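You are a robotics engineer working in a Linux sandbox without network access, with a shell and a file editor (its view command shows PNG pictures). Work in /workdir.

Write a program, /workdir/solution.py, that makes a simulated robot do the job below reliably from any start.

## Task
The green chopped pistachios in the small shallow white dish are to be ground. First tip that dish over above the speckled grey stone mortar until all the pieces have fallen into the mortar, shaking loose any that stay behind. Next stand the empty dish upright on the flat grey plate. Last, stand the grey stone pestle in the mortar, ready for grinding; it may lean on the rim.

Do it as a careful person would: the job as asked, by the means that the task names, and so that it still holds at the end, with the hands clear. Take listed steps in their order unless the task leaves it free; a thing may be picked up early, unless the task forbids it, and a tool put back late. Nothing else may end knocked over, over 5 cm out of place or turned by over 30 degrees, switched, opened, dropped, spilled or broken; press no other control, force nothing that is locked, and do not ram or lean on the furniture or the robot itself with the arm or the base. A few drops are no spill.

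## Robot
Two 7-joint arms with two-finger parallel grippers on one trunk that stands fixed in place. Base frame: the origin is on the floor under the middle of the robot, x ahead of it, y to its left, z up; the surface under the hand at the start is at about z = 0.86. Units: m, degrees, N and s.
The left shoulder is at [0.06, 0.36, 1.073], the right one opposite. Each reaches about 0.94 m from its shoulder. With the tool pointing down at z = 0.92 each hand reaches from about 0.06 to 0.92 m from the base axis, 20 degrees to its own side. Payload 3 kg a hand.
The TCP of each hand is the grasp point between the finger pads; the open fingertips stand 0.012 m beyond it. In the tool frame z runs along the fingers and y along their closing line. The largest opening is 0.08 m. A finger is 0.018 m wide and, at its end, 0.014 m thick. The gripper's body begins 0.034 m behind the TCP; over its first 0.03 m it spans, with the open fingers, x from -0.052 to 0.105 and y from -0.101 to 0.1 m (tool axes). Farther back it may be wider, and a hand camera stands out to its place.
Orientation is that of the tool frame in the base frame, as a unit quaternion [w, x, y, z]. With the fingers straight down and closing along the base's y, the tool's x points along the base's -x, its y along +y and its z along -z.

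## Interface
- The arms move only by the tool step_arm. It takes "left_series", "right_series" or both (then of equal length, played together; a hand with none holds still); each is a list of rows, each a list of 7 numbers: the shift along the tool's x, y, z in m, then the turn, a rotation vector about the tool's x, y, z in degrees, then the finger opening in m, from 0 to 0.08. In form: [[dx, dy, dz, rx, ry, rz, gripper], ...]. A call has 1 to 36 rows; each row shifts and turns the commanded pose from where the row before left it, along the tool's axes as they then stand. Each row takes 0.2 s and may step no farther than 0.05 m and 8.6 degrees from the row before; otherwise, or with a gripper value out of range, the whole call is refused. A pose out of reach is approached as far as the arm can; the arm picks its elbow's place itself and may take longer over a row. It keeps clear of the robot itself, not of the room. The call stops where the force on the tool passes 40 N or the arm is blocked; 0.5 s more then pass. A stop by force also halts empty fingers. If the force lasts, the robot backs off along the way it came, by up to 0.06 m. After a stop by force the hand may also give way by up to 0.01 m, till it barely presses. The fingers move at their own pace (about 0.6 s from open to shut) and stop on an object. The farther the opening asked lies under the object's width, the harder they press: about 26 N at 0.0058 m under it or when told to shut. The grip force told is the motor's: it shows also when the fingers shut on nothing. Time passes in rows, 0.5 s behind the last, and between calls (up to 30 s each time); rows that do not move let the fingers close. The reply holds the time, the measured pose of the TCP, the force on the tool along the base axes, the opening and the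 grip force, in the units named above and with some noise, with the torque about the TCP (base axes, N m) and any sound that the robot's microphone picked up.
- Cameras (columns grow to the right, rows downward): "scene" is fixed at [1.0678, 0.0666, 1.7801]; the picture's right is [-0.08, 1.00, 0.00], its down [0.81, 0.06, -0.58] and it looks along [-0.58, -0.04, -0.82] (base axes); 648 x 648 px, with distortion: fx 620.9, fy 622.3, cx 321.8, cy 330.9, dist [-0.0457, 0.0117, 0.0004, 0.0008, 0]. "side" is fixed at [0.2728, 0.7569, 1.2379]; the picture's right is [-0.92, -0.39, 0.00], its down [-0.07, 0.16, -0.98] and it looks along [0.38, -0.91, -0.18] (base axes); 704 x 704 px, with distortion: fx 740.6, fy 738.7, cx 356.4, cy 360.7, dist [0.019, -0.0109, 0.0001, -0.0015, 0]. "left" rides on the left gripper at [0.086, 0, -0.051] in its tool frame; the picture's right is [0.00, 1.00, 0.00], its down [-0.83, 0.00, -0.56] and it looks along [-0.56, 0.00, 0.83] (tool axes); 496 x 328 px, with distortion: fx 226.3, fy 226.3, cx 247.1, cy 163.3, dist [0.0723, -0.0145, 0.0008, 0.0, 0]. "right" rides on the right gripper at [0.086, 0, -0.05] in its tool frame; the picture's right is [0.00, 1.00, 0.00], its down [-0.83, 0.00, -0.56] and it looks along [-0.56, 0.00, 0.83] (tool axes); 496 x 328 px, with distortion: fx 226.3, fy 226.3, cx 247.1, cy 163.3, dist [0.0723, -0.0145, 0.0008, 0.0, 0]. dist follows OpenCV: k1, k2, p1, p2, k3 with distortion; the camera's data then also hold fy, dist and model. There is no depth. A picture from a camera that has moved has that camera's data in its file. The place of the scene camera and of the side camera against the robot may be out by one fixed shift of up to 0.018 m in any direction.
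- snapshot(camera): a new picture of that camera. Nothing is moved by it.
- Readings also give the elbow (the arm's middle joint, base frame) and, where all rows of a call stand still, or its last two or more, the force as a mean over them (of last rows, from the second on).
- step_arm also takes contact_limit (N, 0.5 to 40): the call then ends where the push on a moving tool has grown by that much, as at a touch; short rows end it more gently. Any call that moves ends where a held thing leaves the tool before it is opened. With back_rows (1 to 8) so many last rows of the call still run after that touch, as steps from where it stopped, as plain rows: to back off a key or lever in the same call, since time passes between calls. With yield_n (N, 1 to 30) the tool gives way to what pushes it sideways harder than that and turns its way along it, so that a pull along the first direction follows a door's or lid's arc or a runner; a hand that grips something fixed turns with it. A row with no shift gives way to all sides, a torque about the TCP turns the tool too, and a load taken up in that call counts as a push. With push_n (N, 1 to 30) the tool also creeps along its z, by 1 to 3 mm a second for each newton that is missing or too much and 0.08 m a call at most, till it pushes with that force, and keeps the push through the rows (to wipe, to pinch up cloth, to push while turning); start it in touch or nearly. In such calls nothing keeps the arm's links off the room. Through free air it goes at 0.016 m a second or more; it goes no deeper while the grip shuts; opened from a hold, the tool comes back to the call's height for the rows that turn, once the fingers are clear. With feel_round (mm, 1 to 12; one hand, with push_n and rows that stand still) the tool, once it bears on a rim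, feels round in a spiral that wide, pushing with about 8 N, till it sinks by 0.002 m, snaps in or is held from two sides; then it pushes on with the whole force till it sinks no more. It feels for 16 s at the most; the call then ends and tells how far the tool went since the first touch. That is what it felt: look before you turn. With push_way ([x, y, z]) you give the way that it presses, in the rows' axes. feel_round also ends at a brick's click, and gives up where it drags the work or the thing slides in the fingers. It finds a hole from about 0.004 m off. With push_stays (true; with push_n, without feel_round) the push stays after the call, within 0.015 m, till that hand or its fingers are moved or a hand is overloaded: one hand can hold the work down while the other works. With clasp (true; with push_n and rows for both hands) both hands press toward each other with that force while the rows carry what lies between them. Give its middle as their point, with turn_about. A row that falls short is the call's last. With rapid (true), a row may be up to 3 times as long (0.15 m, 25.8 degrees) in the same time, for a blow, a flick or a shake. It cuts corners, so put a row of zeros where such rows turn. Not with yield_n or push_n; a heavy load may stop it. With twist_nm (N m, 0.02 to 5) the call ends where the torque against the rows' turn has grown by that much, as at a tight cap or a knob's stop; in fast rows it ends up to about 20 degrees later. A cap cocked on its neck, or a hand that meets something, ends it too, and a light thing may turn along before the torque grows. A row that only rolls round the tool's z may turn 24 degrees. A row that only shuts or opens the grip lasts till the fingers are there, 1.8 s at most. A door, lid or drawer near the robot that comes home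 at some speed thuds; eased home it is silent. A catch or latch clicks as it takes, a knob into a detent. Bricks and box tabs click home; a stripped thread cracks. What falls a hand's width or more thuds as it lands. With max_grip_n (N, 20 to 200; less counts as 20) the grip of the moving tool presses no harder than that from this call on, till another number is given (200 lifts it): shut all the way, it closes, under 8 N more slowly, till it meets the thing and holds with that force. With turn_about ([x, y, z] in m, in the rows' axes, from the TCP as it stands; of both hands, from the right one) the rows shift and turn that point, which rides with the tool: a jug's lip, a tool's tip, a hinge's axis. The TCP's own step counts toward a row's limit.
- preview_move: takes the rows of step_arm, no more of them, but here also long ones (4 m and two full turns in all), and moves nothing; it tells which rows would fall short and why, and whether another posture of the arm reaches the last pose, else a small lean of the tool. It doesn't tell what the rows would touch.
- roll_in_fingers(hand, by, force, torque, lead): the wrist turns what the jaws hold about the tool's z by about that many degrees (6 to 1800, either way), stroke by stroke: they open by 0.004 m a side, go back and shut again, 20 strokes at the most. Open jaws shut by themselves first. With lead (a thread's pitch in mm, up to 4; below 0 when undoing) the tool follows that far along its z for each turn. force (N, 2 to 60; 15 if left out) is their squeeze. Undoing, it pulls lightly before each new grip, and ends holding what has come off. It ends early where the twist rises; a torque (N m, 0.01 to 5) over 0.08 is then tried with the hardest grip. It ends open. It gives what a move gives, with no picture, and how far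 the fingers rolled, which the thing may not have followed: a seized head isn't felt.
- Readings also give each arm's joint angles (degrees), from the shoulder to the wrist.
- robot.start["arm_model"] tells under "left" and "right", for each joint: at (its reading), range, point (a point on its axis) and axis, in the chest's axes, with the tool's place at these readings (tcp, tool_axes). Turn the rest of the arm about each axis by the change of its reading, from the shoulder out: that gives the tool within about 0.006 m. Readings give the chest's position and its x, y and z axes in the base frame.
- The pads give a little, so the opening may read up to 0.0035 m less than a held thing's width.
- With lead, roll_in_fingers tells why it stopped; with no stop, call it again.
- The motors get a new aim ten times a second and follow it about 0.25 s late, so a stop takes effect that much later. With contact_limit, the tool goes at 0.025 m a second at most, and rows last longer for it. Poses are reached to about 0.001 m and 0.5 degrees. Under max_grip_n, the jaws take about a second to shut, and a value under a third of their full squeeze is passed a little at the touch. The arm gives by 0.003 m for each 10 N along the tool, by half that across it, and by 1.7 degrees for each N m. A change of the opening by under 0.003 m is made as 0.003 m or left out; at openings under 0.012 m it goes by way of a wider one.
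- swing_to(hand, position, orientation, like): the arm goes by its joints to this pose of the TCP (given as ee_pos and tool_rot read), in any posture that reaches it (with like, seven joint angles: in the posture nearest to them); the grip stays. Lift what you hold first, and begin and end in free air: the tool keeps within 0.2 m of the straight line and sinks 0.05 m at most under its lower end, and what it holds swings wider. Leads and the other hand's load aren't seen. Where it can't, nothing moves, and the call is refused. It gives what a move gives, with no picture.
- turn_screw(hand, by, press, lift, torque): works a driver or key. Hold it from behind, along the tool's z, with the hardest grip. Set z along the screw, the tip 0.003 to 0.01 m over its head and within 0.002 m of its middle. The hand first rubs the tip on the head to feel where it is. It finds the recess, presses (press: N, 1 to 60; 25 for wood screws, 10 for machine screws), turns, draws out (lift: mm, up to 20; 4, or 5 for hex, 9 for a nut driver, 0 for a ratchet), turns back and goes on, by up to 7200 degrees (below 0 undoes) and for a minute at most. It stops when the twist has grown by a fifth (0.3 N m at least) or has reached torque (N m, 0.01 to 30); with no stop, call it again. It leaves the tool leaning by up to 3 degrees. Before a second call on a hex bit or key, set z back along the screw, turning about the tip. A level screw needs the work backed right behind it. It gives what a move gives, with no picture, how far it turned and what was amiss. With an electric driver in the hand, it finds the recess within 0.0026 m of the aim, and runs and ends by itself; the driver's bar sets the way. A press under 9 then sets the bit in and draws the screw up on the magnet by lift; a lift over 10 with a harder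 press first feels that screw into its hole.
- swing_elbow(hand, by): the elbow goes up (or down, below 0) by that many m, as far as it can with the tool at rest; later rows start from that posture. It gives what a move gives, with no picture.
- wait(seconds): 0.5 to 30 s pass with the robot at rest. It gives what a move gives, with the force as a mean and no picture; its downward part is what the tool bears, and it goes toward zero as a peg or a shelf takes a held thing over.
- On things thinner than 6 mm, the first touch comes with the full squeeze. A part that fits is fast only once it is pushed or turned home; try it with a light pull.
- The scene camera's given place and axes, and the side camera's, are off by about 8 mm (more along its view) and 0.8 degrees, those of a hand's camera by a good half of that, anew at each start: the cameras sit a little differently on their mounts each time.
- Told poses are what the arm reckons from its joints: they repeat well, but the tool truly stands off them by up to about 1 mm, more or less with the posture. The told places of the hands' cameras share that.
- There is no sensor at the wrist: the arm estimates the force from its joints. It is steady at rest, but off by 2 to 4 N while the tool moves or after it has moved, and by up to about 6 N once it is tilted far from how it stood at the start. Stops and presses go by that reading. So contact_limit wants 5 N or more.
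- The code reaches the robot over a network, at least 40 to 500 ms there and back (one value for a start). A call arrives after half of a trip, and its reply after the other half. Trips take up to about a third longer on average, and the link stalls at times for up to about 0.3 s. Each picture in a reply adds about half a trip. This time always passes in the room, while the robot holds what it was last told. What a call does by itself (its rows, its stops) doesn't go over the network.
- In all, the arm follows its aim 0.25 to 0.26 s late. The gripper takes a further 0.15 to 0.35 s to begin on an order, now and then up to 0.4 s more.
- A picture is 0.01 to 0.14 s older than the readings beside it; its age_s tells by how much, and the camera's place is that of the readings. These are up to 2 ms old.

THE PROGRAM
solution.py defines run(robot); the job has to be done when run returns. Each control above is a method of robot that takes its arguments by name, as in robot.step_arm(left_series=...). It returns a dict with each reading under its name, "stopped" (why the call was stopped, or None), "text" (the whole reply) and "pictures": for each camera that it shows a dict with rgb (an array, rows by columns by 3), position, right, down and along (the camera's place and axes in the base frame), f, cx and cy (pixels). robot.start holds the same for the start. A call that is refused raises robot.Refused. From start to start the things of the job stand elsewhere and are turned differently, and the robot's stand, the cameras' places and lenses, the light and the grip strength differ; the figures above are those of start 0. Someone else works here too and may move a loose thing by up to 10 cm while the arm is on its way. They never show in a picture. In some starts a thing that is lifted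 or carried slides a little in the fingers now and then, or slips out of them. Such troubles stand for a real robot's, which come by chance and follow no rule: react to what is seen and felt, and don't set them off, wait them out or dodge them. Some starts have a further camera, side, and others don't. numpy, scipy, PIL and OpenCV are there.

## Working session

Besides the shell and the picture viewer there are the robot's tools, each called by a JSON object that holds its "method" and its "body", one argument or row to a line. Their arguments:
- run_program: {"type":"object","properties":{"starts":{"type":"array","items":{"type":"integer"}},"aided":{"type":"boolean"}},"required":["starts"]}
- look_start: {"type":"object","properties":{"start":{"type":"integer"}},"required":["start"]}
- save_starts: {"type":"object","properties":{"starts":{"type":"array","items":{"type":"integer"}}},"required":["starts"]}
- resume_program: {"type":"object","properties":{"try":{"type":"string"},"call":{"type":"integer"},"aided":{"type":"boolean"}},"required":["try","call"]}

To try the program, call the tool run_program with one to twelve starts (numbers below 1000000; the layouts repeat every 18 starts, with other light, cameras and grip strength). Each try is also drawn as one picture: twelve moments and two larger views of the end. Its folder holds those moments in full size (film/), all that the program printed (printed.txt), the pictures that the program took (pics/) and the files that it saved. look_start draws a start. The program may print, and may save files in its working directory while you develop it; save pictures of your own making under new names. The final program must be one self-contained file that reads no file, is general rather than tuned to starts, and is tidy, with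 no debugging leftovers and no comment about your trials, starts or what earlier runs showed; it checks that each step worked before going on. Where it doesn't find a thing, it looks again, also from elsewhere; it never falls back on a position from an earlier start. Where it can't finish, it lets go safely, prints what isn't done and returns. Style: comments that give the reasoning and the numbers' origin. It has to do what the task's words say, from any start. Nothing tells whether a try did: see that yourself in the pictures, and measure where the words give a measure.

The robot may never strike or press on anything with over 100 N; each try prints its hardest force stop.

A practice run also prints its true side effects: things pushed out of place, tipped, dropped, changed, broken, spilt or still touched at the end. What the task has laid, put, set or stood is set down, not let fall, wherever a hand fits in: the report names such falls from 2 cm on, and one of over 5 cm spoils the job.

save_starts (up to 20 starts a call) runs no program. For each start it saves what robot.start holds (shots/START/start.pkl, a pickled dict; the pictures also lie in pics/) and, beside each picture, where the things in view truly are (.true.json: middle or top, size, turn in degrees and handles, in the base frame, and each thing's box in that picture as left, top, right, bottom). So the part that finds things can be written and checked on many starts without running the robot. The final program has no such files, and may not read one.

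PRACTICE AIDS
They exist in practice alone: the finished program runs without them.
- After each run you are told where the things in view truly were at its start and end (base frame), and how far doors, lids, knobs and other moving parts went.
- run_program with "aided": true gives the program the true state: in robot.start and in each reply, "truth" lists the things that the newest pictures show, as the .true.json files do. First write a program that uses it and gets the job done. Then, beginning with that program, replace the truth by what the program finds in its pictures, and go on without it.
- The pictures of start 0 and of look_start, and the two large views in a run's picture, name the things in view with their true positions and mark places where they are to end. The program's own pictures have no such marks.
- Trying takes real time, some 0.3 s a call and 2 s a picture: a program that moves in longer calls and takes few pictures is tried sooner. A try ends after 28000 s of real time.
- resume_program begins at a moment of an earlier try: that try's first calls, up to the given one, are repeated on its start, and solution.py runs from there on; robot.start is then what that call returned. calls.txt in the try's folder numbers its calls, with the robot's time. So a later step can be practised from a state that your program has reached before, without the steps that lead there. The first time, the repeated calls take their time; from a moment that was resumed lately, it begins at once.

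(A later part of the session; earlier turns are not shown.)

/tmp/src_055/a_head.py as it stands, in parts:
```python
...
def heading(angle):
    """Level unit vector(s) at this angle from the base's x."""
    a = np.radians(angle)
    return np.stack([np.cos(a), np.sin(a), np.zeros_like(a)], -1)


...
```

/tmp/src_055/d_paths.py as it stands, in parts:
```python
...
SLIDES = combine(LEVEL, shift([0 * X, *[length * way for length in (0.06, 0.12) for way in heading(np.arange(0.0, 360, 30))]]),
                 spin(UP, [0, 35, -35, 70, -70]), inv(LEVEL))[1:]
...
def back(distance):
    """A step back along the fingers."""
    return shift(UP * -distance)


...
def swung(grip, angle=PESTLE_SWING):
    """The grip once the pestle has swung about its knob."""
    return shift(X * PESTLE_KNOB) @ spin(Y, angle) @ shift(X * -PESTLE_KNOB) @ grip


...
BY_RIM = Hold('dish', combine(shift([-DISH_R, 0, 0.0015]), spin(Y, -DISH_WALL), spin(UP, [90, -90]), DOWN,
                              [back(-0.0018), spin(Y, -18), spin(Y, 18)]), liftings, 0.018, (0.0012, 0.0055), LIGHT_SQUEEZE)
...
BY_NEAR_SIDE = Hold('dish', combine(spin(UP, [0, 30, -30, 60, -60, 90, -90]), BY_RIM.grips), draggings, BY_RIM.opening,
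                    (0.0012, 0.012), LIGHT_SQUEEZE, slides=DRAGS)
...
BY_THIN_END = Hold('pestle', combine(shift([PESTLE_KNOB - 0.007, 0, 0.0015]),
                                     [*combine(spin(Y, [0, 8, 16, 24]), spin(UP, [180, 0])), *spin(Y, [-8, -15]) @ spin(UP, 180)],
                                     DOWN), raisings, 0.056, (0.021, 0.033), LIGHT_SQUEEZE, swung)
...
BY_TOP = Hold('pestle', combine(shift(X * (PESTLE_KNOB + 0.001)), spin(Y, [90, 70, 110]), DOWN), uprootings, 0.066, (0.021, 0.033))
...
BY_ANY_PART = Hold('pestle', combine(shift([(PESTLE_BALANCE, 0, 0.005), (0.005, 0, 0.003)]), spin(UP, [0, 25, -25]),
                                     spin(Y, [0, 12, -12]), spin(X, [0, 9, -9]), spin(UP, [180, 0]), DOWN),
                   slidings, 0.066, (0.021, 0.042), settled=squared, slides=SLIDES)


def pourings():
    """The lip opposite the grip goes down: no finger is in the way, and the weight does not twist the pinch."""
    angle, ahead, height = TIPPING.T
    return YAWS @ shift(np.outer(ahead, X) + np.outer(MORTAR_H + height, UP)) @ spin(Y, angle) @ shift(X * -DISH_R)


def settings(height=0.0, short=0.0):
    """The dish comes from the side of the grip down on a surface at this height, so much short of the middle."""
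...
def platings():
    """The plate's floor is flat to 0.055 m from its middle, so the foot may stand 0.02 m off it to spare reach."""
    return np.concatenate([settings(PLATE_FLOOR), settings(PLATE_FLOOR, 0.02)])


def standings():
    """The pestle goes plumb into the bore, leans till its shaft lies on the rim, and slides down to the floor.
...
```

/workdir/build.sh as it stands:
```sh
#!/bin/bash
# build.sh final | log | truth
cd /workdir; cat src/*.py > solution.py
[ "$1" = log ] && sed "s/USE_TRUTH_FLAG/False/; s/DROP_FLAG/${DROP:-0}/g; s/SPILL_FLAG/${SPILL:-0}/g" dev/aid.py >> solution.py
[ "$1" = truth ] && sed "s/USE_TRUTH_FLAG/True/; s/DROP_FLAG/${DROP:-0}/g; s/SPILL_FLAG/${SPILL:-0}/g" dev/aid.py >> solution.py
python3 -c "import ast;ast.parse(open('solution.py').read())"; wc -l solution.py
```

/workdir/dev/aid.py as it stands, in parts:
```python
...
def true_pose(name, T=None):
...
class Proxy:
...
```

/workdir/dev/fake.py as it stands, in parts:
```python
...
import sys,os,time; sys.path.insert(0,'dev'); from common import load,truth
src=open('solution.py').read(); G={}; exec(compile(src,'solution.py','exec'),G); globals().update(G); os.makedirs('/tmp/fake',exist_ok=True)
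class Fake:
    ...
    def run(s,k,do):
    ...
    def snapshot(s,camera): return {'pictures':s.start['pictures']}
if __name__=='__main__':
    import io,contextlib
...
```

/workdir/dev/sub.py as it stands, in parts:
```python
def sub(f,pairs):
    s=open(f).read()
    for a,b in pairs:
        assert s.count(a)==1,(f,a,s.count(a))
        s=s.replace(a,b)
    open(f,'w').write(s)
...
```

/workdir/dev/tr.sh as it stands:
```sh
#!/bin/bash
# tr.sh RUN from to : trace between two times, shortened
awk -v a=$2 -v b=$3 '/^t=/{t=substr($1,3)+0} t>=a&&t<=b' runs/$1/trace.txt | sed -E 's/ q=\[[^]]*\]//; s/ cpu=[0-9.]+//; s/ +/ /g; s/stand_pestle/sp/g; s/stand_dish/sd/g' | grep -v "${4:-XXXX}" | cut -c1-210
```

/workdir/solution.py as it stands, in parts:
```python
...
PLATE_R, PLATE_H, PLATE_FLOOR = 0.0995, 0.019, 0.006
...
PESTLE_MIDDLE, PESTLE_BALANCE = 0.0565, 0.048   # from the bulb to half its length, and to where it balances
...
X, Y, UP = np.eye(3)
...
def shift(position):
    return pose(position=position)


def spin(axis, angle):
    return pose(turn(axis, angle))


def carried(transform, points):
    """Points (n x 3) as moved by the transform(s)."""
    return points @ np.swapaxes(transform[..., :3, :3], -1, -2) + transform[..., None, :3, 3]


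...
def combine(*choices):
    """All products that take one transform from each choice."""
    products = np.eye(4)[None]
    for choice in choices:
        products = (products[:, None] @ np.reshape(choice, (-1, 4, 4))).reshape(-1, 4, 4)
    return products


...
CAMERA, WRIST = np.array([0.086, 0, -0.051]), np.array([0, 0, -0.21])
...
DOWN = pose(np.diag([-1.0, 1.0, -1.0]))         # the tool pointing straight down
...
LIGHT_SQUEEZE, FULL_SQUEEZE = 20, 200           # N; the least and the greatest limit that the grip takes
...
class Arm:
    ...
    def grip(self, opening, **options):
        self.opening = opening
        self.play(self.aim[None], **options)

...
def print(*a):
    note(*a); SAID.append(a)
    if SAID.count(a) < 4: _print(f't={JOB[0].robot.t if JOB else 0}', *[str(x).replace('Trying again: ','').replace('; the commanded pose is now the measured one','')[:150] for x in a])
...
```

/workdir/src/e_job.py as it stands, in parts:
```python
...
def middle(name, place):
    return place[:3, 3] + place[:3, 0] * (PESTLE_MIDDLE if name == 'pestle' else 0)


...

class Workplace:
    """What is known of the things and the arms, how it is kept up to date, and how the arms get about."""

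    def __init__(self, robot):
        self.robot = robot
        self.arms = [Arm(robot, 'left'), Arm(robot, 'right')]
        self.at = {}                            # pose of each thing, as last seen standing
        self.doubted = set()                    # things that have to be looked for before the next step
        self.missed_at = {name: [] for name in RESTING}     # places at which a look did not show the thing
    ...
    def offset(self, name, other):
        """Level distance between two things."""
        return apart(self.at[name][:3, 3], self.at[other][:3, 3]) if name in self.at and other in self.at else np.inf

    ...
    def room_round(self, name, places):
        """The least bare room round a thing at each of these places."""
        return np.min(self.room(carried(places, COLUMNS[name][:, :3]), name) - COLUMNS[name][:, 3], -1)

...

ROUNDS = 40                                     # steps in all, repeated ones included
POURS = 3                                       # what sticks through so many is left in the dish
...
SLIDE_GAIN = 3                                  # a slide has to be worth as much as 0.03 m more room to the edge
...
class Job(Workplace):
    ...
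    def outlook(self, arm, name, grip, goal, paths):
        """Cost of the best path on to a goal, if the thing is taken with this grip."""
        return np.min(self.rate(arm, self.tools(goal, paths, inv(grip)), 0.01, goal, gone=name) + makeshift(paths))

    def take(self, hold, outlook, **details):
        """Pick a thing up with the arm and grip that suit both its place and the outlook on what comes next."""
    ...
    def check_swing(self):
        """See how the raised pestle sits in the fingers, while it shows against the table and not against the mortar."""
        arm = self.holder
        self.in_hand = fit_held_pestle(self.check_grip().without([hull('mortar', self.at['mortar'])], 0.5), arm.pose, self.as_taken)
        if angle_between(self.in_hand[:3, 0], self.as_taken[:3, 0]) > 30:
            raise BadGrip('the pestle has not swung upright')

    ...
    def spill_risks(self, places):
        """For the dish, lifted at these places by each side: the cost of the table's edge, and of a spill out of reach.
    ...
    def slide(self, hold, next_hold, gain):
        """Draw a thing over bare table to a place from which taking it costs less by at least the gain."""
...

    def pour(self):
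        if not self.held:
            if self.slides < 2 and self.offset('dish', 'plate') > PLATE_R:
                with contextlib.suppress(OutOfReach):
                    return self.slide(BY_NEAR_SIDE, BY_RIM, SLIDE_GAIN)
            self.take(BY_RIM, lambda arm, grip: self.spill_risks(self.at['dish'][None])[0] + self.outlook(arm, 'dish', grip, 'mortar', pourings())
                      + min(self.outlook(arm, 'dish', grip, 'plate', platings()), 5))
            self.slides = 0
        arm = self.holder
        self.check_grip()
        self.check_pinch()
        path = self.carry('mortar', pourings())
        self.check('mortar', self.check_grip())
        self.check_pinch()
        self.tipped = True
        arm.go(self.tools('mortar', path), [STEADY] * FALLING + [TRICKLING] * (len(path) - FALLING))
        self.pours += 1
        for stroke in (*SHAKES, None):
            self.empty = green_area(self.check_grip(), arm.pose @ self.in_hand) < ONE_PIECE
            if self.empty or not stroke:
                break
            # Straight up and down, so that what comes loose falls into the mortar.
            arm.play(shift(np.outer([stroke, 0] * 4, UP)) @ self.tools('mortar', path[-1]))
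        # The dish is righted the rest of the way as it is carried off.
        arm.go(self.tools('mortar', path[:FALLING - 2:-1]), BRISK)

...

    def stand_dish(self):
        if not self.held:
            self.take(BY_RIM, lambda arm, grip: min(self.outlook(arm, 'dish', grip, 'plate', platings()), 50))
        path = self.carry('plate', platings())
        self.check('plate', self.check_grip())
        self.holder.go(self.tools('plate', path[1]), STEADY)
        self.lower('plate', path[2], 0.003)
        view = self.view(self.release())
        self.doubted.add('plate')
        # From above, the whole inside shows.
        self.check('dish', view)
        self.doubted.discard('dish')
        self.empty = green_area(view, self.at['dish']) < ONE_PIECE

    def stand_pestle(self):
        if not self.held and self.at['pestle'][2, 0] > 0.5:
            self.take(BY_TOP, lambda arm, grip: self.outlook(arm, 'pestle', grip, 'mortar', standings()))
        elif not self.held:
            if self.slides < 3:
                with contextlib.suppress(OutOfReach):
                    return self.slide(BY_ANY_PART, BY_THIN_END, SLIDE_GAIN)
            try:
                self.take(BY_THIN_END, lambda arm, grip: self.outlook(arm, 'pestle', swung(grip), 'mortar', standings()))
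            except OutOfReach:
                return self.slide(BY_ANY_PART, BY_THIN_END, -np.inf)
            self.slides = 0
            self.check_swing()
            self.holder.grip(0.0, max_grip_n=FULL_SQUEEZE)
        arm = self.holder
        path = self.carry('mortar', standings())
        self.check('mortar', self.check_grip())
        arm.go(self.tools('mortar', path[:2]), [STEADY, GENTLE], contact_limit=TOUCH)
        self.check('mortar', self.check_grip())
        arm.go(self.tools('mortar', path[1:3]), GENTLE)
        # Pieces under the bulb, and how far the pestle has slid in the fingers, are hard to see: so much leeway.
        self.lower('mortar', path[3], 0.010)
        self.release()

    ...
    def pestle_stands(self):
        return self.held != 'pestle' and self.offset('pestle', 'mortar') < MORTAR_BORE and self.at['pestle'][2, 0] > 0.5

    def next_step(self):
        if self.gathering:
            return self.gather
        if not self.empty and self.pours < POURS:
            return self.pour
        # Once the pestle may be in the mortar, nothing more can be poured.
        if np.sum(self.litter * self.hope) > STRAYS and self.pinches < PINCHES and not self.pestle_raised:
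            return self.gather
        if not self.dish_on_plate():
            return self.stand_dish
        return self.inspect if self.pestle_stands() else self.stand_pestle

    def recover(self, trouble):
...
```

```bash
cd /workdir; cat > /tmp/ed.py <<'EOF'
exec(open('dev/sub.py').read())
sub('src/d_paths.py',[
('''                   slidings, 0.066, (0.021, 0.042), settled=squared, slides=SLIDES)
''','''                   slidings, 0.066, (0.021, 0.042), settled=squared, slides=SLIDES)
NEARBY = {'dish': BY_NEAR_SIDE, 'pestle': BY_ANY_PART}
# The wrist is 0.21 m behind the TCP, so a lean of 40 degrees adds 0.13 m of reach; at 45 the palm would touch the table.
# Jaws that come askew to the pestle need to open wider.
FAR_PINCHES = combine(spin(UP, [30, -30, 60, -60, 90, -90]), BY_RIM.grips[[0, 3]], back(0.003), spin(Y, [30, -30, 40, -40]))
FAR_GRASPS = combine(shift([(PESTLE_BALANCE, 0, 0.005), (0.005, 0, 0.003), (0.105, 0, 0.004)]),
                     spin(UP, [0, 25, -25, 45, -45, 180, 155, 205, 135, 225]), spin(Y, [25, 40]), DOWN)
FROM_AFAR = {'dish': BY_NEAR_SIDE._replace(grips=np.concatenate([BY_NEAR_SIDE.grips, FAR_PINCHES])),
             'pestle': BY_ANY_PART._replace(grips=np.concatenate([BY_ANY_PART.grips, FAR_GRASPS]), opening=0.076)}
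'''),
])
f='src/e_job.py'
sub(f,[
('''    def pour(self):
        if not self.held:
            if self.slides < 2 and self.offset('dish', 'plate') > PLATE_R:
                with contextlib.suppress(OutOfReach):
                    return self.slide(BY_NEAR_SIDE, BY_RIM, SLIDE_GAIN)
            self.take(BY_RIM, lambda arm, grip: self.spill_risks(self.at['dish'][None])[0] + self.outlook(arm, 'dish', grip, 'mortar', pourings())
                      + min(self.outlook(arm, 'dish', grip, 'plate', platings()), 5))
            self.slides = 0
        arm = self.holder
''','''    def fetch(self, hold, outlook, slides):
        """Take a thing, or else draw it to where that is safer (so many times at most), or is possible at all."""
        if self.slides < slides:
            with contextlib.suppress(OutOfReach):
                return self.slide(NEARBY[hold.name], hold, SLIDE_GAIN)
        try:
            self.take(hold, outlook)
            self.slides = 0
        except OutOfReach:
            self.slide(FROM_AFAR[hold.name], hold, -np.inf)

    def fetch_full_dish(self):
        self.fetch(BY_RIM, lambda arm, grip: self.spill_risks(self.at['dish'][None])[0] + self.outlook(arm, 'dish', grip, 'mortar', pourings())
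                   + min(self.outlook(arm, 'dish', grip, 'plate', platings()), 5), 2 * (self.offset('dish', 'plate') > PLATE_R))

    def pour(self):
        arm = self.holder
'''),
('''    def stand_dish(self):
        if not self.held:
            self.take(BY_RIM, lambda arm, grip: min(self.outlook(arm, 'dish', grip, 'plate', platings()), 50))
''','''    def fetch_empty_dish(self):
        self.fetch(BY_RIM, lambda arm, grip: min(self.outlook(arm, 'dish', grip, 'plate', platings()), 50), 0)

    def stand_dish(self):
'''),
('''    def stand_pestle(self):
        if not self.held and self.at['pestle'][2, 0] > 0.5:
            self.take(BY_TOP, lambda arm, grip: self.outlook(arm, 'pestle', grip, 'mortar', standings()))
        elif not self.held:
            if self.slides < 3:
                with contextlib.suppress(OutOfReach):
                    return self.slide(BY_ANY_PART, BY_THIN_END, SLIDE_GAIN)
            try:
                self.take(BY_THIN_END, lambda arm, grip: self.outlook(arm, 'pestle', swung(grip), 'mortar', standings()))
            except OutOfReach:
                return self.slide(BY_ANY_PART, BY_THIN_END, -np.inf)
            self.slides = 0
            self.check_swing()
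            self.holder.grip(0.0, max_grip_n=FULL_SQUEEZE)
        arm = self.holder
''','''    def fetch_pestle(self):
        if self.at['pestle'][2, 0] > 0.5:
            return self.take(BY_TOP, lambda arm, grip: self.outlook(arm, 'pestle', grip, 'mortar', standings()))
        self.fetch(BY_THIN_END, lambda arm, grip: self.outlook(arm, 'pestle', swung(grip), 'mortar', standings()), 3)
        if self.held:
            self.check_swing()
            self.holder.grip(0.0, max_grip_n=FULL_SQUEEZE)

    def stand_pestle(self):
        arm = self.holder
'''),
('''            return self.pour
''','''            return self.pour if self.held else self.fetch_full_dish
'''),
('''            return self.stand_dish
        return self.inspect if self.pestle_stands() else self.stand_pestle
''','''            return self.stand_dish if self.held else self.fetch_empty_dish
        if not self.pestle_stands():
            return self.stand_pestle if self.held else self.fetch_pestle
        return self.inspect
'''),
('''ROUNDS = 40 ''','''ROUNDS = 50 '''),
])
EOF
python3 /tmp/ed.py; ./build.sh truth; python3 - <<'EOF'
import numpy as np
src=open('/workdir/solution.py').read(); G={}; exec(src,G); globals().update(G)
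np.set_printoptions(precision=3,suppress=True)
print(BY_RIM.grips[:, :3, :].round(2))
# camera side for far grasps: height of camera above tcp
print(np.unique(carried(FAR_GRASPS,CAMERA[None])[:,0,2].round(3)))
EOF
```

```text
1855 solution.py
t=0 [[[-0.   -0.96  0.28 -0.04]
  [-1.    0.    0.    0.  ]
  [-0.   -0.28 -0.96 -0.  ]]

 [[ 0.09 -0.96  0.26 -0.04]
  [-0.95  0.    0.31  0.  ]
  [-0.3 Traceback (most recent call last):
  File "<stdin>", line 6, in <module>
  File "<string>", line 1839, in print
ValueError: operands could not be broadcast together with shapes (6,3,4) (6,) 
```

```bash
cd /workdir; cat > dev/cover.py <<'EOF'
import sys; sys.argv=[sys.argv[0]]+sys.argv[1:]; ARGS=sys.argv[1:]
exec(open('dev/fake.py').read().split("if __name__")[0])
import io,contextlib
name=ARGS[0]; dirs=[int(a) for a in ARGS[1].split(',')]
for n in map(int,ARGS[2:]):
    f=Fake(n); cwd=os.getcwd(); os.chdir('/tmp/fake')
    with contextlib.redirect_stdout(io.StringIO()):
        G['TRUTH'].clear(); j=Job(Proxy(f)); j.survey()
    os.chdir(cwd)
    for d in dirs:
        mv=heading(float(d))*.1; P=shift(mv)@j.at[name]
        if j.room_round(name,P[None])[0]<-.005: continue
        f=Fake(n); b=io.StringIO(); os.chdir('/tmp/fake'); t=time.time()
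        survey=G['Workplace'].survey
        def late(self):
            survey(self); T=f.T[name]; T=f.T[name]=dict(T,centre=list(np.add(T['centre'],mv)))
            if name=='pestle': T['handles']=[list(np.add(T['handles'][0],mv))]
            G['TRUTH'][name]=T; self.at[name]=true_pose(name)
        G['Workplace'].survey=late
        try:
            with contextlib.redirect_stdout(b): run(f)
        except Exception as e: b.write(repr(e))
        finally: os.chdir(cwd); G['Workplace'].survey=survey
        L=[l for l in b.getvalue().split('\n') if l and 'lean' not in l and 'litter' not in l]
        ok='is done' in L[-1]
        sys.stdout.write(f"{name} {n} d={d} {np.round(middle(name,P)[:2],2)} {'ok' if ok else 'FAIL'} sim={f.t:.0f} cpu={time.time()-t:.0f} slides={sum(c[:5]=='slide' for c in G['CALLS'])} {L[:-1][:2] if len(L)>1 else ''}\n"); sys.stdout.flush()
EOF
export OMP_NUM_THREADS=1; (timeout 560 python3 dev/cover.py pestle 0,45,-45,90,-90 7 6 4 0 > /tmp/c1.txt 2>&1 &); timeout 560 python3 dev/cover.py dish 0,45,-45,90,-90 10 12 1 15 2 > /tmp/c2.txt 2>&1; sleep 5; cat /tmp/c1.txt /tmp/c2.txt | cut -c1-220
```

```text
pestle 7 d=0 [0.96 0.32] ok sim=114 cpu=15 slides=2 
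pestle 7 d=-45 [0.93 0.25] ok sim=106 cpu=14 slides=2 
pestle 7 d=-90 [0.86 0.22] ok sim=91 cpu=7 slides=1 
pestle 6 d=0 [0.98 0.25] ok sim=111 cpu=16 slides=2 
pestle 6 d=45 [0.95 0.32] ok sim=97 cpu=6 slides=1 
pestle 6 d=-45 [0.95 0.18] ok sim=97 cpu=10 slides=1 
pestle 6 d=90 [0.88 0.35] ok sim=96 cpu=7 slides=1 
pestle 4 d=0 [0.93 0.26] ok sim=106 cpu=16 slides=2 
pestle 4 d=45 [0.9  0.33] ok sim=99 cpu=11 slides=2 
pestle 4 d=-45 [0.9  0.19] ok sim=100 cpu=26 slides=1 ['t=31.8 the pestle cannot be brought to a better place.']
pestle 4 d=-90 [0.83 0.16] ok sim=84 cpu=8 slides=1 
pestle 0 d=45 [0.85 0.29] ok sim=90 cpu=8 slides=1 
pestle 0 d=90 [0.78 0.32] ok sim=73 cpu=3 slides=0 
pestle 0 d=-90 [0.78 0.12] ok sim=117 cpu=10 slides=2 
dish 10 d=45 [0.99 0.35] ok sim=104 cpu=9 slides=2 
dish 12 d=45 [0.99 0.3 ] ok sim=114 cpu=8 slides=3 
dish 12 d=90 [0.92 0.33] ok sim=115 cpu=7 slides=3 
dish 1 d=45 [0.97 0.36] ok sim=91 cpu=4 slides=1 
dish 15 d=0 [1.01 0.29] FAIL sim=0 cpu=108 slides=0 ['t=0 the dish cannot be brought to a better place.', 't=0 the dish cannot be brought to a better place.']
dish 15 d=45 [0.98 0.36] ok sim=125 cpu=11 slides=3 
dish 15 d=90 [0.91 0.39] ok sim=110 cpu=8 slides=2 
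dish 2 d=0 [0.97 0.27] ok sim=106 cpu=9 slides=2 
dish 2 d=45 [0.94 0.34] ok sim=106 cpu=9 slides=2 
dish 2 d=-90 [0.87 0.17] ok sim=105 cpu=9 slides=2 
```

```bash
cd /workdir; cp solution.py /tmp/sol_truth.py; sed -i "s#src=open('solution.py').read()#src=open(os.environ.get('SOL','solution.py')).read()#" dev/fake.py; ./build.sh log; tail -12 runs/057_start151/calls.txt | cut -c1-150; export OMP_NUM_THREADS=1 SOL=/tmp/sol_truth.py; nohup bash -c 'for n in mortar pestle plate dish; do python3 dev/cover.py $n 0,45,-45,90,-90,135,-135,180 $(seq 0 17); done' > /tmp/cover.txt 2>&1 &
```

```text
1855 solution.py
31 56.7 s preview_move
32 57.1 s preview_move
33 60.7 s step_arm
34 62.4 s step_arm
35 62.7 s snapshot
36 65.0 s step_arm
37 65.3 s snapshot
38 67.4 s step_arm
39 69.2 s step_arm
40 76.6 s step_arm
41 78.7 s swing_to
42 81.9 s swing_to
```

```bash
cd /workdir; cat > dev/exp_late.py <<'EOF'
_init = Job.__init__
def __init__(self, robot):
    _init(self, robot); self.tipped = self.empty = True
Job.__init__ = __init__
EOF
./build.sh log; cat dev/exp_late.py >> solution.py
```

```text
1855 solution.py
```

{"method": "resume_program", "body": {
  "try": "057_start151",
  "call": 42,
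  "aided": true
}}

```text
start 151: the program ran to its end; ended at 222 s after 72 calls; force stops 0; side effects: none; picture: runs/058_start151/film.png
truly, at the start (base frame, m): dish of chopped pistachios middle [0.764, 0.158, 0.875], turned 7.0 degrees; mortar middle [0.6, 0.083, 0.905], turned 178.0 degrees; side plate middle [0.593, -0.269, 0.87], turned 72.0 degrees; pestle middle [0.859, 0.324, 0.879], turned 24.0 degrees; mortar top [0.6, 0.083, 0.884], turned 178.0 degrees
truly, at the end (base frame, m): dish of chopped pistachios middle [0.592, -0.274, 0.881], turned -1.0 degrees; mortar middle [0.6, 0.083, 0.905], turned 178.0 degrees; side plate middle [0.593, -0.269, 0.87], turned 72.0 degrees; pestle middle [0.634, 0.073, 0.956], turned 166.0 degrees; mortar top [0.6, 0.083, 0.884], turned 178.0 degrees
truly, parts that move: kitchen scale tare button slides from 0 (shut) to 2 (open) mm: -0 at the start, -0 to -0 on the way, -0 at the end; utensil drawer slides from 0 (shut) to 340 (open) mm: 0 at the start, 0 to 0 on the way, 0 at the end
t=216.8 The job is done.
pestle lean 22 radial 35
```

```bash
cd /workdir; dev/tr.sh 058_start151 0 175 "preview" | cut -c1-175 | head -60; cat /tmp/cover.txt | grep -c ok; grep -v "ok.*slides=[0-9] $" /tmp/cover.txt | cut -c1-200
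```

```text
 find mortar #0 left q=1.81 err=[-1.5 -0.2 0. ] p=[0.599 0.083 0.86 ]
 find mortar #1 right q=2.08 err=[ 0. -4. 0.] p=[0.6 0.079 0.86 ]
 find plate #0 left q=0.17 err=[351.8 423.5 0. ] p=[0.945 0.155 0.86 ]
 find plate #1 right q=1.73 err=[-3.2 -1.5 0. ] p=[ 0.59 -0.27 0.86]
 find dish #0 left q=1.58 err=[460.3 141.8 -6. ] p=[ 1.052 -0.132 0.89 ]
 find dish #1 right q=2.23 err=[ 1.8 -5.2 -6. ] p=[ 0.594 -0.279 0.89 ]
 find pestle #0 left q=0.62 err=[105.5 -27. -1.9] p=[1.028 0.339 0.88 ]
 find pestle #1 right q=1.20 err=[ -7.5 -12.5 -1.9] p=[1. 0.329 0.88 ]
no slide pestle: cost 40.0
t=102.8 r stand_by<set_out<take<slide<slide<fetch<fetch_pestle n=13 p=[0.2978, -0.6984, 1.2741] w=0.0799 G=0.1 F=[0.4, -0.8, 0.2] 
t=108.1 l set_out<take<slide<slide<fetch<fetch_pestle n=20 p=[0.8444, 0.2654, 0.9989] w=0.0797 G=0.1 F=[-0.1, -0.1, 0.6] 
t=109.6 l grip<take<slide<slide<fetch<fetch_pestle n=1 p=[0.8447, 0.2661, 0.998] w=0.0758 G=0.0 F=[0.1, -0.1, 0.1] 
 find pestle #2 left q=1.37 err=[ 1.1 -1.5 -1.9] p=[1.008 0.34 0.88 ]
t=112.4 l take<slide<slide<fetch<fetch_pestle n=6 p=[0.8943, 0.2934, 0.9155] w=0.0758 G=0.0 F=[-0.5, -0.3, 0.9] 
 find pestle #3 left q=1.41 err=[-0.9 -0.9 -1.9] p=[1.006 0.34 0.88 ]
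t=114.2 l take<slide<slide<fetch<fetch_pestle n=1 p=[0.8914, 0.2934, 0.9146] w=0.0758 G=0.1 F=[0.2, -0.5, 0.9] 
t=116.6 l take<slide<slide<fetch<fetch_pestle n=7 p=[0.9086, 0.3005, 0.8796] w=0.0758 G=0.0 F=[-0.2, -2.1, -0.2] 
t=118.5 l grip<take<slide<slide<fetch<fetch_pestle n=1 p=[0.9088, 0.3006, 0.88] w=0.027 G=34.8 F=[-1.2, -2.6, 0.8] 
t=124.5 l take<slide<slide<fetch<fetch_pestle n=25 p=[0.8438, 0.282, 0.8798] w=0.027 G=34.6 F=[1.9, -1.8, -2.8] held err=[ 0.1 -1.4 -1.1] tilt=1 
t=126.3 l grip<release<slide<slide<fetch<fetch_pestle n=1 p=[0.8443, 0.2819, 0.8793] w=0.0761 G=0.1 F=[1.0, -1.5, -1.4] 
t=127.6 l release<slide<slide<fetch<fetch_pestle n=5 p=[0.8433, 0.2767, 0.8882] w=0.0761 G=0.1 F=[0.1, -1.9, 0.5] 
t=129.8 l release<slide<slide<fetch<fetch_pestle n=7 p=[0.8205, 0.2824, 1.0197] w=0.0761 G=0.2 F=[0.8, -0.4, -0.6] 
slide pestle gain -inf: cost 40.0 -> 18.7 [1. 0.33] -> [0.84 0.39]
 find pestle #4 left q=1.38 err=[ 0.6 0.1 -1.9] p=[0.842 0.389 0.88 ]
t=135.6 r stand_by<set_out<take<slide<slide<fetch<fetch_pestle n=1 p=[0.3002, -0.7, 1.2725] w=0.0799 G=0.0 F=[-0.7, -0.3, -0.9] 
t=137.5 l set_out<take<slide<slide<fetch<fetch_pestle n=3 p=[0.8229, 0.3075, 1.0117] w=0.0761 G=0.1 F=[-0.3, -0.3, -0.8] 
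t=139.0 l grip<take<slide<slide<fetch<fetch_pestle n=1 p=[0.8228, 0.3076, 1.0117] w=0.0662 G=0.1 F=[-0.5, -0.2, -0.7] 
 find pestle #6 left q=1.38 err=[ 0.6 0.2 -1.9] p=[0.842 0.389 0.88 ]
t=141.5 l take<slide<slide<fetch<fetch_pestle n=5 p=[0.8375, 0.3306, 0.9218] w=0.0662 G=0.2 F=[-0.4, -0.2, -0.4] 
 find pestle #7 left q=1.35 err=[-0.9 0.2 -1.9] p=[0.839 0.389 0.88 ]
t=143.2 l take<slide<slide<fetch<fetch_pestle n=1 p=[0.8357, 0.33, 0.9209] w=0.0662 G=0.1 F=[-0.3, -0.5, -1.1] 
t=145.7 l take<slide<slide<fetch<fetch_pestle n=7 p=[0.842, 0.3407, 0.8823] w=0.0662 G=0.1 F=[-0.6, -1.0, 0.2] 
t=147.4 l grip<take<slide<slide<fetch<fetch_pestle n=1 p=[0.8417, 0.341, 0.8825] w=0.0304 G=35.0 F=[-0.7, -0.6, 0.0] 
t=153.3 l take<slide<slide<fetch<fetch_pestle n=25 p=[0.7413, 0.2752, 0.8828] w=0.0304 G=34.8 F=[-0.3, -0.3, -4.1] held err=[-0.8 -2.3 -1.5] tilt=0 
t=154.9 l grip<release<slide<slide<fetch<fetch_pestle n=1 p=[0.7415, 0.2752, 0.8827] w=0.0664 G=0.0 F=[-0.5, 0.0, -0.7] 
t=156.8 l release<slide<slide<fetch<fetch_pestle n=5 p=[0.7509, 0.265, 0.9301] w=0.0664 G=0.1 F=[-0.9, -0.6, -1.0] 
t=158.7 l release<slide<slide<fetch<fetch_pestle n=5 p=[0.7308, 0.2694, 1.0198] w=0.0664 G=0.0 F=[-1.1, -0.1, 0.4] 
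slide pestle gain 3: cost 19.4 -> 0.6 [0.84 0.39] -> [0.7 0.29]
 find pestle #8 left q=1.39 err=[ 0.2 -0.7 -1.9] p=[0.697 0.29 0.88 ]
no slide pestle: cost 0.6
t=166.4 l set_out<take<fetch<fetch_pestle n=23 p=[0.8127, 0.2567, 1.0112] w=0.0664 G=0.1 F=[-0.6, -0.5, 1.0] 
t=167.9 l grip<take<fetch<fetch_pestle n=1 p=[0.8126, 0.257, 1.0111] w=0.0563 G=0.0 F=[-0.7, -0.5, 1.3] 
 find pestle #10 left q=1.28 err=[ 0.1 -2.2 -1.9] p=[0.697 0.289 0.88 ]
t=170.5 l take<fetch<fetch_pestle n=5 p=[0.8088, 0.2557, 0.9164] w=0.0563 G=0.0 F=[-1.1, -0.5, 0.9] 
 find pestle #11 left q=1.32 err=[ 3.1 -1.7 -1.9] p=[0.7 0.288 0.88 ]
t=172.3 l take<fetch<fetch_pestle n=1 p=[0.812, 0.2573, 0.9163] w=0.0563 G=0.2 F=[-1.2, -0.9, 0.6] 
t=174.8 l take<fetch<fetch_pestle n=7 p=[0.8107, 0.2583, 0.8756] w=0.0563 G=0.1 F=[-0.6, -1.4, 1.2] 
38
mortar 6 d=45 [0.71 0.09] FAIL sim=0 cpu=117 slides=0 ['t=0 the dish cannot be brought to a better place.', 't=0 the dish cannot be brought to a better place.']
```

```bash
cd /workdir; ./build.sh log
```

```text
1855 solution.py
```

{"method": "run_program", "body": {
  "starts": [160,161,162,163,164,165,166,167,168,169,170,171],
  "aided": true
}}

```text
start 160: the program ran to its end; ended at 892 s after 622 calls; force stops 0; side effects: none; picture: runs/059_start160/film.png
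truly, at the start (base frame, m): dish of chopped pistachios middle [0.769, 0.018, 0.875], turned -91.0 degrees; mortar middle [0.608, 0.159, 0.905], turned -170.0 degrees; side plate middle [0.482, -0.375, 0.87], turned 76.0 degrees; pestle middle [0.722, 0.216, 0.879], turned 95.0 degrees; mortar top [0.608, 0.159, 0.884], turned -170.0 degrees
truly, at the end (base frame, m): dish of chopped pistachios middle [0.468, -0.368, 0.881], turned 44.0 degrees; mortar middle [0.608, 0.159, 0.905], turned -170.0 degrees; side plate middle [0.474, -0.37, 0.87], turned 69.0 degrees; pestle middle [0.869, 0.258, 0.879], turned -154.0 degrees
truly, parts that move: kitchen scale tare button slides from 0 (shut) to 2 (open) mm: -0 at the start, -0 to -0 on the way, -0 at the end; utensil drawer slides from 0 (shut) to 340 (open) mm: 0 at the start, 0 to 0 on the way, 0 at the end
t=36.7 there is no way for the hand to its next place.
t=74.1 there is no way for the hand to its next place.
t=106.7 there is no way for the hand to its next place.
t=735.8 the fingers have met more than pieces.
t=874.6 Giving up: too many steps went wrong.
t=892.1 Not done: the pestle does not stand in the mortar.
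pestle lean 116 radial 279

start 161: the program ran to its end; ended at 156 s after 108 calls; force stops 0; side effects: none; picture: runs/059_start161/film.png
truly, at the start (base frame, m): dish of chopped pistachios middle [0.781, 0.105, 0.875], turned 132.0 degrees; mortar middle [0.605, 0.083, 0.905], turned -164.0 degrees; side plate middle [0.547, -0.174, 0.87], turned 100.0 degrees; pestle middle [0.784, 0.28, 0.879], turned 158.0 degrees; mortar top [0.605, 0.083, 0.884], turned -164.0 degrees
truly, at the end (base frame, m): dish of chopped pistachios middle [0.549, -0.177, 0.881], turned -70.0 degrees; mortar middle [0.605, 0.083, 0.905], turned -164.0 degrees; side plate middle [0.547, -0.174, 0.87], turned 100.0 degrees; pestle middle [0.64, 0.093, 0.956], turned -166.0 degrees; mortar top [0.605, 0.083, 0.884], turned -164.0 degrees
truly, parts that move: kitchen scale tare button slides from 0 (shut) to 2 (open) mm: -0 at the start, -0 to -0 on the way, -0 at the end; utensil drawer slides from 0 (shut) to 340 (open) mm: 0 at the start, 0 to 0 on the way, 0 at the end
t=104.6 the left arm stopped: stopped in row 7 (left hand): the held thing left the tool.
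t=154.0 The job is done.
pinches 0 litter 3.1
pestle lean 22 radial 36

start 162: the program ran to its end; ended at 4346 s after 2388 calls; force stops 4, the hardest at 40 N; side effects: side plate was pushed out of place; picture: runs/059_start162/film.png
truly, at the start (base frame, m): dish of chopped pistachios middle [0.782, 0.055, 0.875], turned 9.0 degrees; mortar middle [0.546, 0.083, 0.905], turned 17.0 degrees; side plate middle [0.545, -0.225, 0.87], turned 159.0 degrees; pestle middle [0.776, 0.217, 0.879], turned 166.0 degrees; mortar top [0.546, 0.083, 0.884], turned 17.0 degrees
truly, at the end (base frame, m): dish of chopped pistachios middle [0.637, -0.068, 0.881], turned -63.0 degrees; mortar middle [0.546, 0.083, 0.905], turned 18.0 degrees; side plate middle [0.607, -0.101, 0.87], turned 153.0 degrees; pestle middle [0.698, 0.291, 0.879], turned 164.0 degrees; mortar top [0.546, 0.083, 0.884], turned 18.0 degrees
truly, parts that move: utensil drawer slides from 0 (shut) to 340 (open) mm: 0 at the start, 0 to 0 on the way, 0 at the end; kitchen scale tare button slides from 0 (shut) to 2 (open) mm: -0 at the start, -0 to -0 on the way, -0 at the end
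t=30.6 the left arm stopped: stopped in row 5 (left hand): the held thing left the tool.
t=396.1 the pestle is no longer where it was.
t=582.5 the pestle is no longer where it was.
t=2122.5 the mortar is no longer where it was.
t=2127.5 the mortar is no longer where it was.
t=2144.8 the pestle is no longer where it was.
t=3125.8 the fingers have met more than pieces.
t=4113.7 the grip on the dish reads 0.0105 m.
t=4125.0 the dish does not show where it was.
t=4136.0 the dish does not show where it was.
t=4155.9 the grip on the dish reads 0.0099 m.
t=4175.8 the grip on the dish reads 0.0093 m.
t=4194.6 the grip on the dish reads 0.0099 m.
t=4213.8 the grip on the dish reads 0.0099 m.
t=4233.4 the grip on the dish reads 0.0102 m.
t=4253.0 the grip on the dish reads 0.0102 m.
t=4273.1 the grip on the dish reads 0.0105 m.
t=4293.6 the grip on the dish reads 0.0102 m.
t=4332.8 Giving up: too many steps went wrong.
t=4345.4 Not done: the dish is not empty; some pistachios lie on the table; the dish is not on the plate; the pestle does not stand in the mortar.
pinches 118 litter 38.7
pestle lean 116 radial 258

start 163: the program ran to its end; ended at 108 s after 82 calls; force stops 0; side effects: none; picture: runs/059_start163/film.png
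truly, at the start (base frame, m): dish of chopped pistachios middle [0.902, 0.285, 0.875], turned 21.0 degrees; mortar middle [0.542, 0.06, 0.905], turned -108.0 degrees; side plate middle [0.542, -0.156, 0.87], turned -80.0 degrees; pestle middle [0.706, 0.179, 0.879], turned -96.0 degrees; mortar top [0.542, 0.06, 0.884], turned -108.0 degrees
truly, at the end (base frame, m): dish of chopped pistachios middle [0.542, -0.156, 0.881], turned -19.0 degrees; mortar middle [0.542, 0.06, 0.905], turned -108.0 degrees; side plate middle [0.542, -0.156, 0.87], turned -80.0 degrees; pestle middle [0.542, 0.02, 0.954], turned 90.0 degrees; mortar top [0.542, 0.06, 0.884], turned -108.0 degrees
truly, parts that move: kitchen scale tare button slides from 0 (shut) to 2 (open) mm: -0 at the start, -0 to -0 on the way, -0 at the end; utensil drawer slides from 0 (shut) to 340 (open) mm: 0 at the start, 0 to 0 on the way, 0 at the end
t=107.0 The job is done.
pestle lean 27 radial 40

start 164: the program ran to its end; ended at 137 s after 99 calls; force stops 0; side effects: none; picture: runs/059_start164/film.png
truly, at the start (base frame, m): dish of chopped pistachios middle [0.871, 0.272, 0.875], turned 4.0 degrees; mortar middle [0.602, 0.093, 0.905], turned 108.0 degrees; side plate middle [0.652, -0.226, 0.87], turned -101.0 degrees; pestle middle [0.581, 0.333, 0.879], turned -28.0 degrees; mortar top [0.602, 0.093, 0.884], turned 108.0 degrees
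truly, at the end (base frame, m): dish of chopped pistachios middle [0.651, -0.224, 0.881], turned -151.0 degrees; mortar middle [0.602, 0.093, 0.905], turned 108.0 degrees; side plate middle [0.652, -0.226, 0.87], turned -101.0 degrees; pestle middle [0.571, 0.11, 0.956], turned -30.0 degrees; mortar top [0.602, 0.093, 0.884], turned 108.0 degrees
truly, parts that move: utensil drawer slides from 0 (shut) to 340 (open) mm: 0 at the start, 0 to 0 on the way, 0 at the end; kitchen scale tare button slides from 0 (shut) to 2 (open) mm: -0 at the start, -0 to -0 on the way, -0 at the end
t=135.8 The job is done.
pestle lean 22 radial 35

start 165: the program ran to its end; ended at 151 s after 104 calls; force stops 0; side effects: none; picture: runs/059_start165/film.png
truly, at the start (base frame, m): dish of chopped pistachios middle [0.85, 0.273, 0.875], turned -161.0 degrees; mortar middle [0.74, 0.001, 0.905], turned -70.0 degrees; side plate middle [0.55, -0.383, 0.87], turned -101.0 degrees; pestle middle [0.555, 0.139, 0.879], turned 59.0 degrees; mortar top [0.74, 0.001, 0.884], turned -70.0 degrees
truly, at the end (base frame, m): dish of chopped pistachios middle [0.552, -0.386, 0.881], turned -72.0 degrees; mortar middle [0.74, 0.001, 0.905], turned -70.0 degrees; side plate middle [0.55, -0.383, 0.87], turned -101.0 degrees; pestle middle [0.751, 0.039, 0.954], turned -105.0 degrees; mortar top [0.74, 0.001, 0.884], turned -70.0 degrees
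truly, parts that move: kitchen scale tare button slides from 0 (shut) to 2 (open) mm: -0 at the start, -0 to -0 on the way, -0 at the end; utensil drawer slides from 0 (shut) to 340 (open) mm: 0 at the start, 0 to 0 on the way, 0 at the end
t=149.8 The job is done.
pestle lean 27 radial 40

start 166: the program ran to its end; ended at 139 s after 82 calls; force stops 0; side effects: none; picture: runs/059_start166/film.png
truly, at the start (base frame, m): dish of chopped pistachios middle [0.667, 0.215, 0.875], turned -106.0 degrees; mortar middle [0.666, -0.002, 0.905], turned -156.0 degrees; side plate middle [0.569, -0.244, 0.87], turned 74.0 degrees; pestle middle [0.834, 0.261, 0.879], turned 39.0 degrees; mortar top [0.666, -0.002, 0.884], turned -156.0 degrees
truly, at the end (base frame, m): dish of chopped pistachios middle [0.568, -0.245, 0.881], turned -78.0 degrees; mortar middle [0.666, -0.002, 0.905], turned -156.0 degrees; side plate middle [0.569, -0.244, 0.87], turned 74.0 degrees; pestle middle [0.64, -0.027, 0.956], turned 45.0 degrees; mortar top [0.666, -0.002, 0.884], turned -156.0 degrees
truly, parts that move: utensil drawer slides from 0 (shut) to 340 (open) mm: 0 at the start, 0 to 0 on the way, 0 at the end; kitchen scale tare button slides from 0 (shut) to 2 (open) mm: -0 at the start, -0 to -0 on the way, -0 at the end
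t=134.9 The job is done.
pestle lean 22 radial 36

start 167: the program ran to its end; ended at 127 s after 75 calls; force stops 0; side effects: none; picture: runs/059_start167/film.png
truly, at the start (base frame, m): dish of chopped pistachios middle [0.818, 0.208, 0.875], turned 172.0 degrees; mortar middle [0.606, 0.013, 0.905], turned -178.0 degrees; side plate middle [0.544, -0.257, 0.87], turned -168.0 degrees; pestle middle [0.749, 0.064, 0.879], turned -74.0 degrees; mortar top [0.606, 0.013, 0.884], turned -178.0 degrees
truly, at the end (base frame, m): dish of chopped pistachios middle [0.543, -0.257, 0.881], turned 125.0 degrees; mortar middle [0.606, 0.013, 0.905], turned -178.0 degrees; side plate middle [0.544, -0.257, 0.87], turned -168.0 degrees; pestle middle [0.598, 0.048, 0.956], turned -74.0 degrees; mortar top [0.606, 0.013, 0.884], turned -178.0 degrees
truly, parts that move: kitchen scale tare button slides from 0 (shut) to 2 (open) mm: -0 at the start, -0 to -0 on the way, -0 at the end; utensil drawer slides from 0 (shut) to 340 (open) mm: 0 at the start, 0 to 0 on the way, 0 at the end
t=64.0 the pestle is no longer where it was.
t=122.3 The job is done.
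pestle lean 22 radial 36

start 168: the program ran to its end; ended at 143 s after 83 calls; force stops 0; side effects: none; picture: runs/059_start168/film.png
truly, at the start (base frame, m): dish of chopped pistachios middle [0.819, 0.074, 0.875], turned -20.0 degrees; mortar middle [0.638, 0.018, 0.905], turned 175.0 degrees; side plate middle [0.605, -0.3, 0.87], turned -173.0 degrees; pestle middle [0.876, 0.247, 0.879], turned -159.0 degrees; mortar top [0.638, 0.018, 0.884], turned 175.0 degrees
truly, at the end (base frame, m): dish of chopped pistachios middle [0.603, -0.298, 0.881], turned -156.0 degrees; mortar middle [0.638, 0.018, 0.905], turned 175.0 degrees; side plate middle [0.605, -0.3, 0.87], turned -173.0 degrees; pestle middle [0.656, 0.049, 0.957], turned -119.0 degrees; mortar top [0.638, 0.018, 0.884], turned 175.0 degrees
truly, parts that move: utensil drawer slides from 0 (shut) to 340 (open) mm: 0 at the start, 0 to 0 on the way, 0 at the end
t=139.6 The job is done.
pestle lean 19 radial 36

start 169: the program ran to its end; ended at 162 s after 107 calls; force stops 0; side effects: none; picture: runs/059_start169/film.png
truly, at the start (base frame, m): dish of chopped pistachios middle [0.764, 0.158, 0.875], turned 7.0 degrees; mortar middle [0.6, 0.083, 0.905], turned 178.0 degrees; side plate middle [0.593, -0.269, 0.87], turned 72.0 degrees; pestle middle [0.859, 0.324, 0.879], turned 24.0 degrees; mortar top [0.6, 0.083, 0.884], turned 178.0 degrees
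truly, at the end (base frame, m): dish of chopped pistachios middle [0.588, -0.267, 0.881], turned 19.0 degrees; mortar middle [0.6, 0.083, 0.905], turned 178.0 degrees; side plate middle [0.593, -0.269, 0.87], turned 72.0 degrees; pestle middle [0.566, 0.091, 0.956], turned -15.0 degrees; mortar top [0.6, 0.083, 0.884], turned 178.0 degrees
truly, parts that move: kitchen scale tare button slides from 0 (shut) to 2 (open) mm: -0 at the start, -0 to -0 on the way, -0 at the end; utensil drawer slides from 0 (shut) to 340 (open) mm: 0 at the start, 0 to 0 on the way, 0 at the end
t=161.5 The job is done.
pinches 0 litter 1.3
pestle lean 22 radial 35

start 170: the program ran to its end; ended at 161 s after 107 calls; force stops 0; side effects: none; picture: runs/059_start170/film.png
truly, at the start (base frame, m): dish of chopped pistachios middle [0.727, 0.062, 0.875], turned 16.0 degrees; mortar middle [0.565, -0.019, 0.905], turned 82.0 degrees; side plate middle [0.558, -0.267, 0.87], turned -122.0 degrees; pestle middle [0.583, 0.19, 0.879], turned -17.0 degrees; mortar top [0.565, -0.019, 0.884], turned 82.0 degrees
truly, at the end (base frame, m): dish of chopped pistachios middle [0.559, -0.265, 0.881], turned 12.0 degrees; mortar middle [0.565, -0.019, 0.905], turned 82.0 degrees; side plate middle [0.558, -0.267, 0.87], turned -122.0 degrees; pestle middle [0.542, -0.053, 0.955], turned 58.0 degrees; mortar top [0.565, -0.019, 0.884], turned 82.0 degrees
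truly, parts that move: kitchen scale tare button slides from 0 (shut) to 2 (open) mm: -0 at the start, -0 to -0 on the way, -0 at the end; utensil drawer slides from 0 (shut) to 340 (open) mm: 0 at the start, 0 to 0 on the way, 0 at the end
t=83.6 the pestle is no longer where it was.
t=157.7 The job is done.
pestle lean 24 radial 41

start 171: the program ran to its end; ended at 134 s after 92 calls; force stops 0; side effects: none; picture: runs/059_start171/film.png
truly, at the start (base frame, m): dish of chopped pistachios middle [0.818, 0.084, 0.875], turned 0.0 degrees; mortar middle [0.536, 0.036, 0.905], turned 77.0 degrees; side plate middle [0.575, -0.351, 0.87], turned 24.0 degrees; pestle middle [0.551, 0.351, 0.879], turned 52.0 degrees; mortar top [0.536, 0.036, 0.884], turned 77.0 degrees
truly, at the end (base frame, m): dish of chopped pistachios middle [0.574, -0.352, 0.881], turned -176.0 degrees; mortar middle [0.536, 0.036, 0.905], turned 77.0 degrees; side plate middle [0.575, -0.351, 0.87], turned 24.0 degrees; pestle middle [0.504, 0.053, 0.956], turned -31.0 degrees; mortar top [0.536, 0.036, 0.884], turned 77.0 degrees
truly, parts that move: utensil drawer slides from 0 (shut) to 340 (open) mm: 0 at the start, 0 to 0 on the way, 0 at the end; linen drawer slides from 0 (shut) to 340 (open) mm: 0 at the start, 0 to 0 on the way, 0 at the end
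t=64.9 the pestle is no longer where it was.
t=132.4 The job is done.
pestle lean 22 radial 36
```

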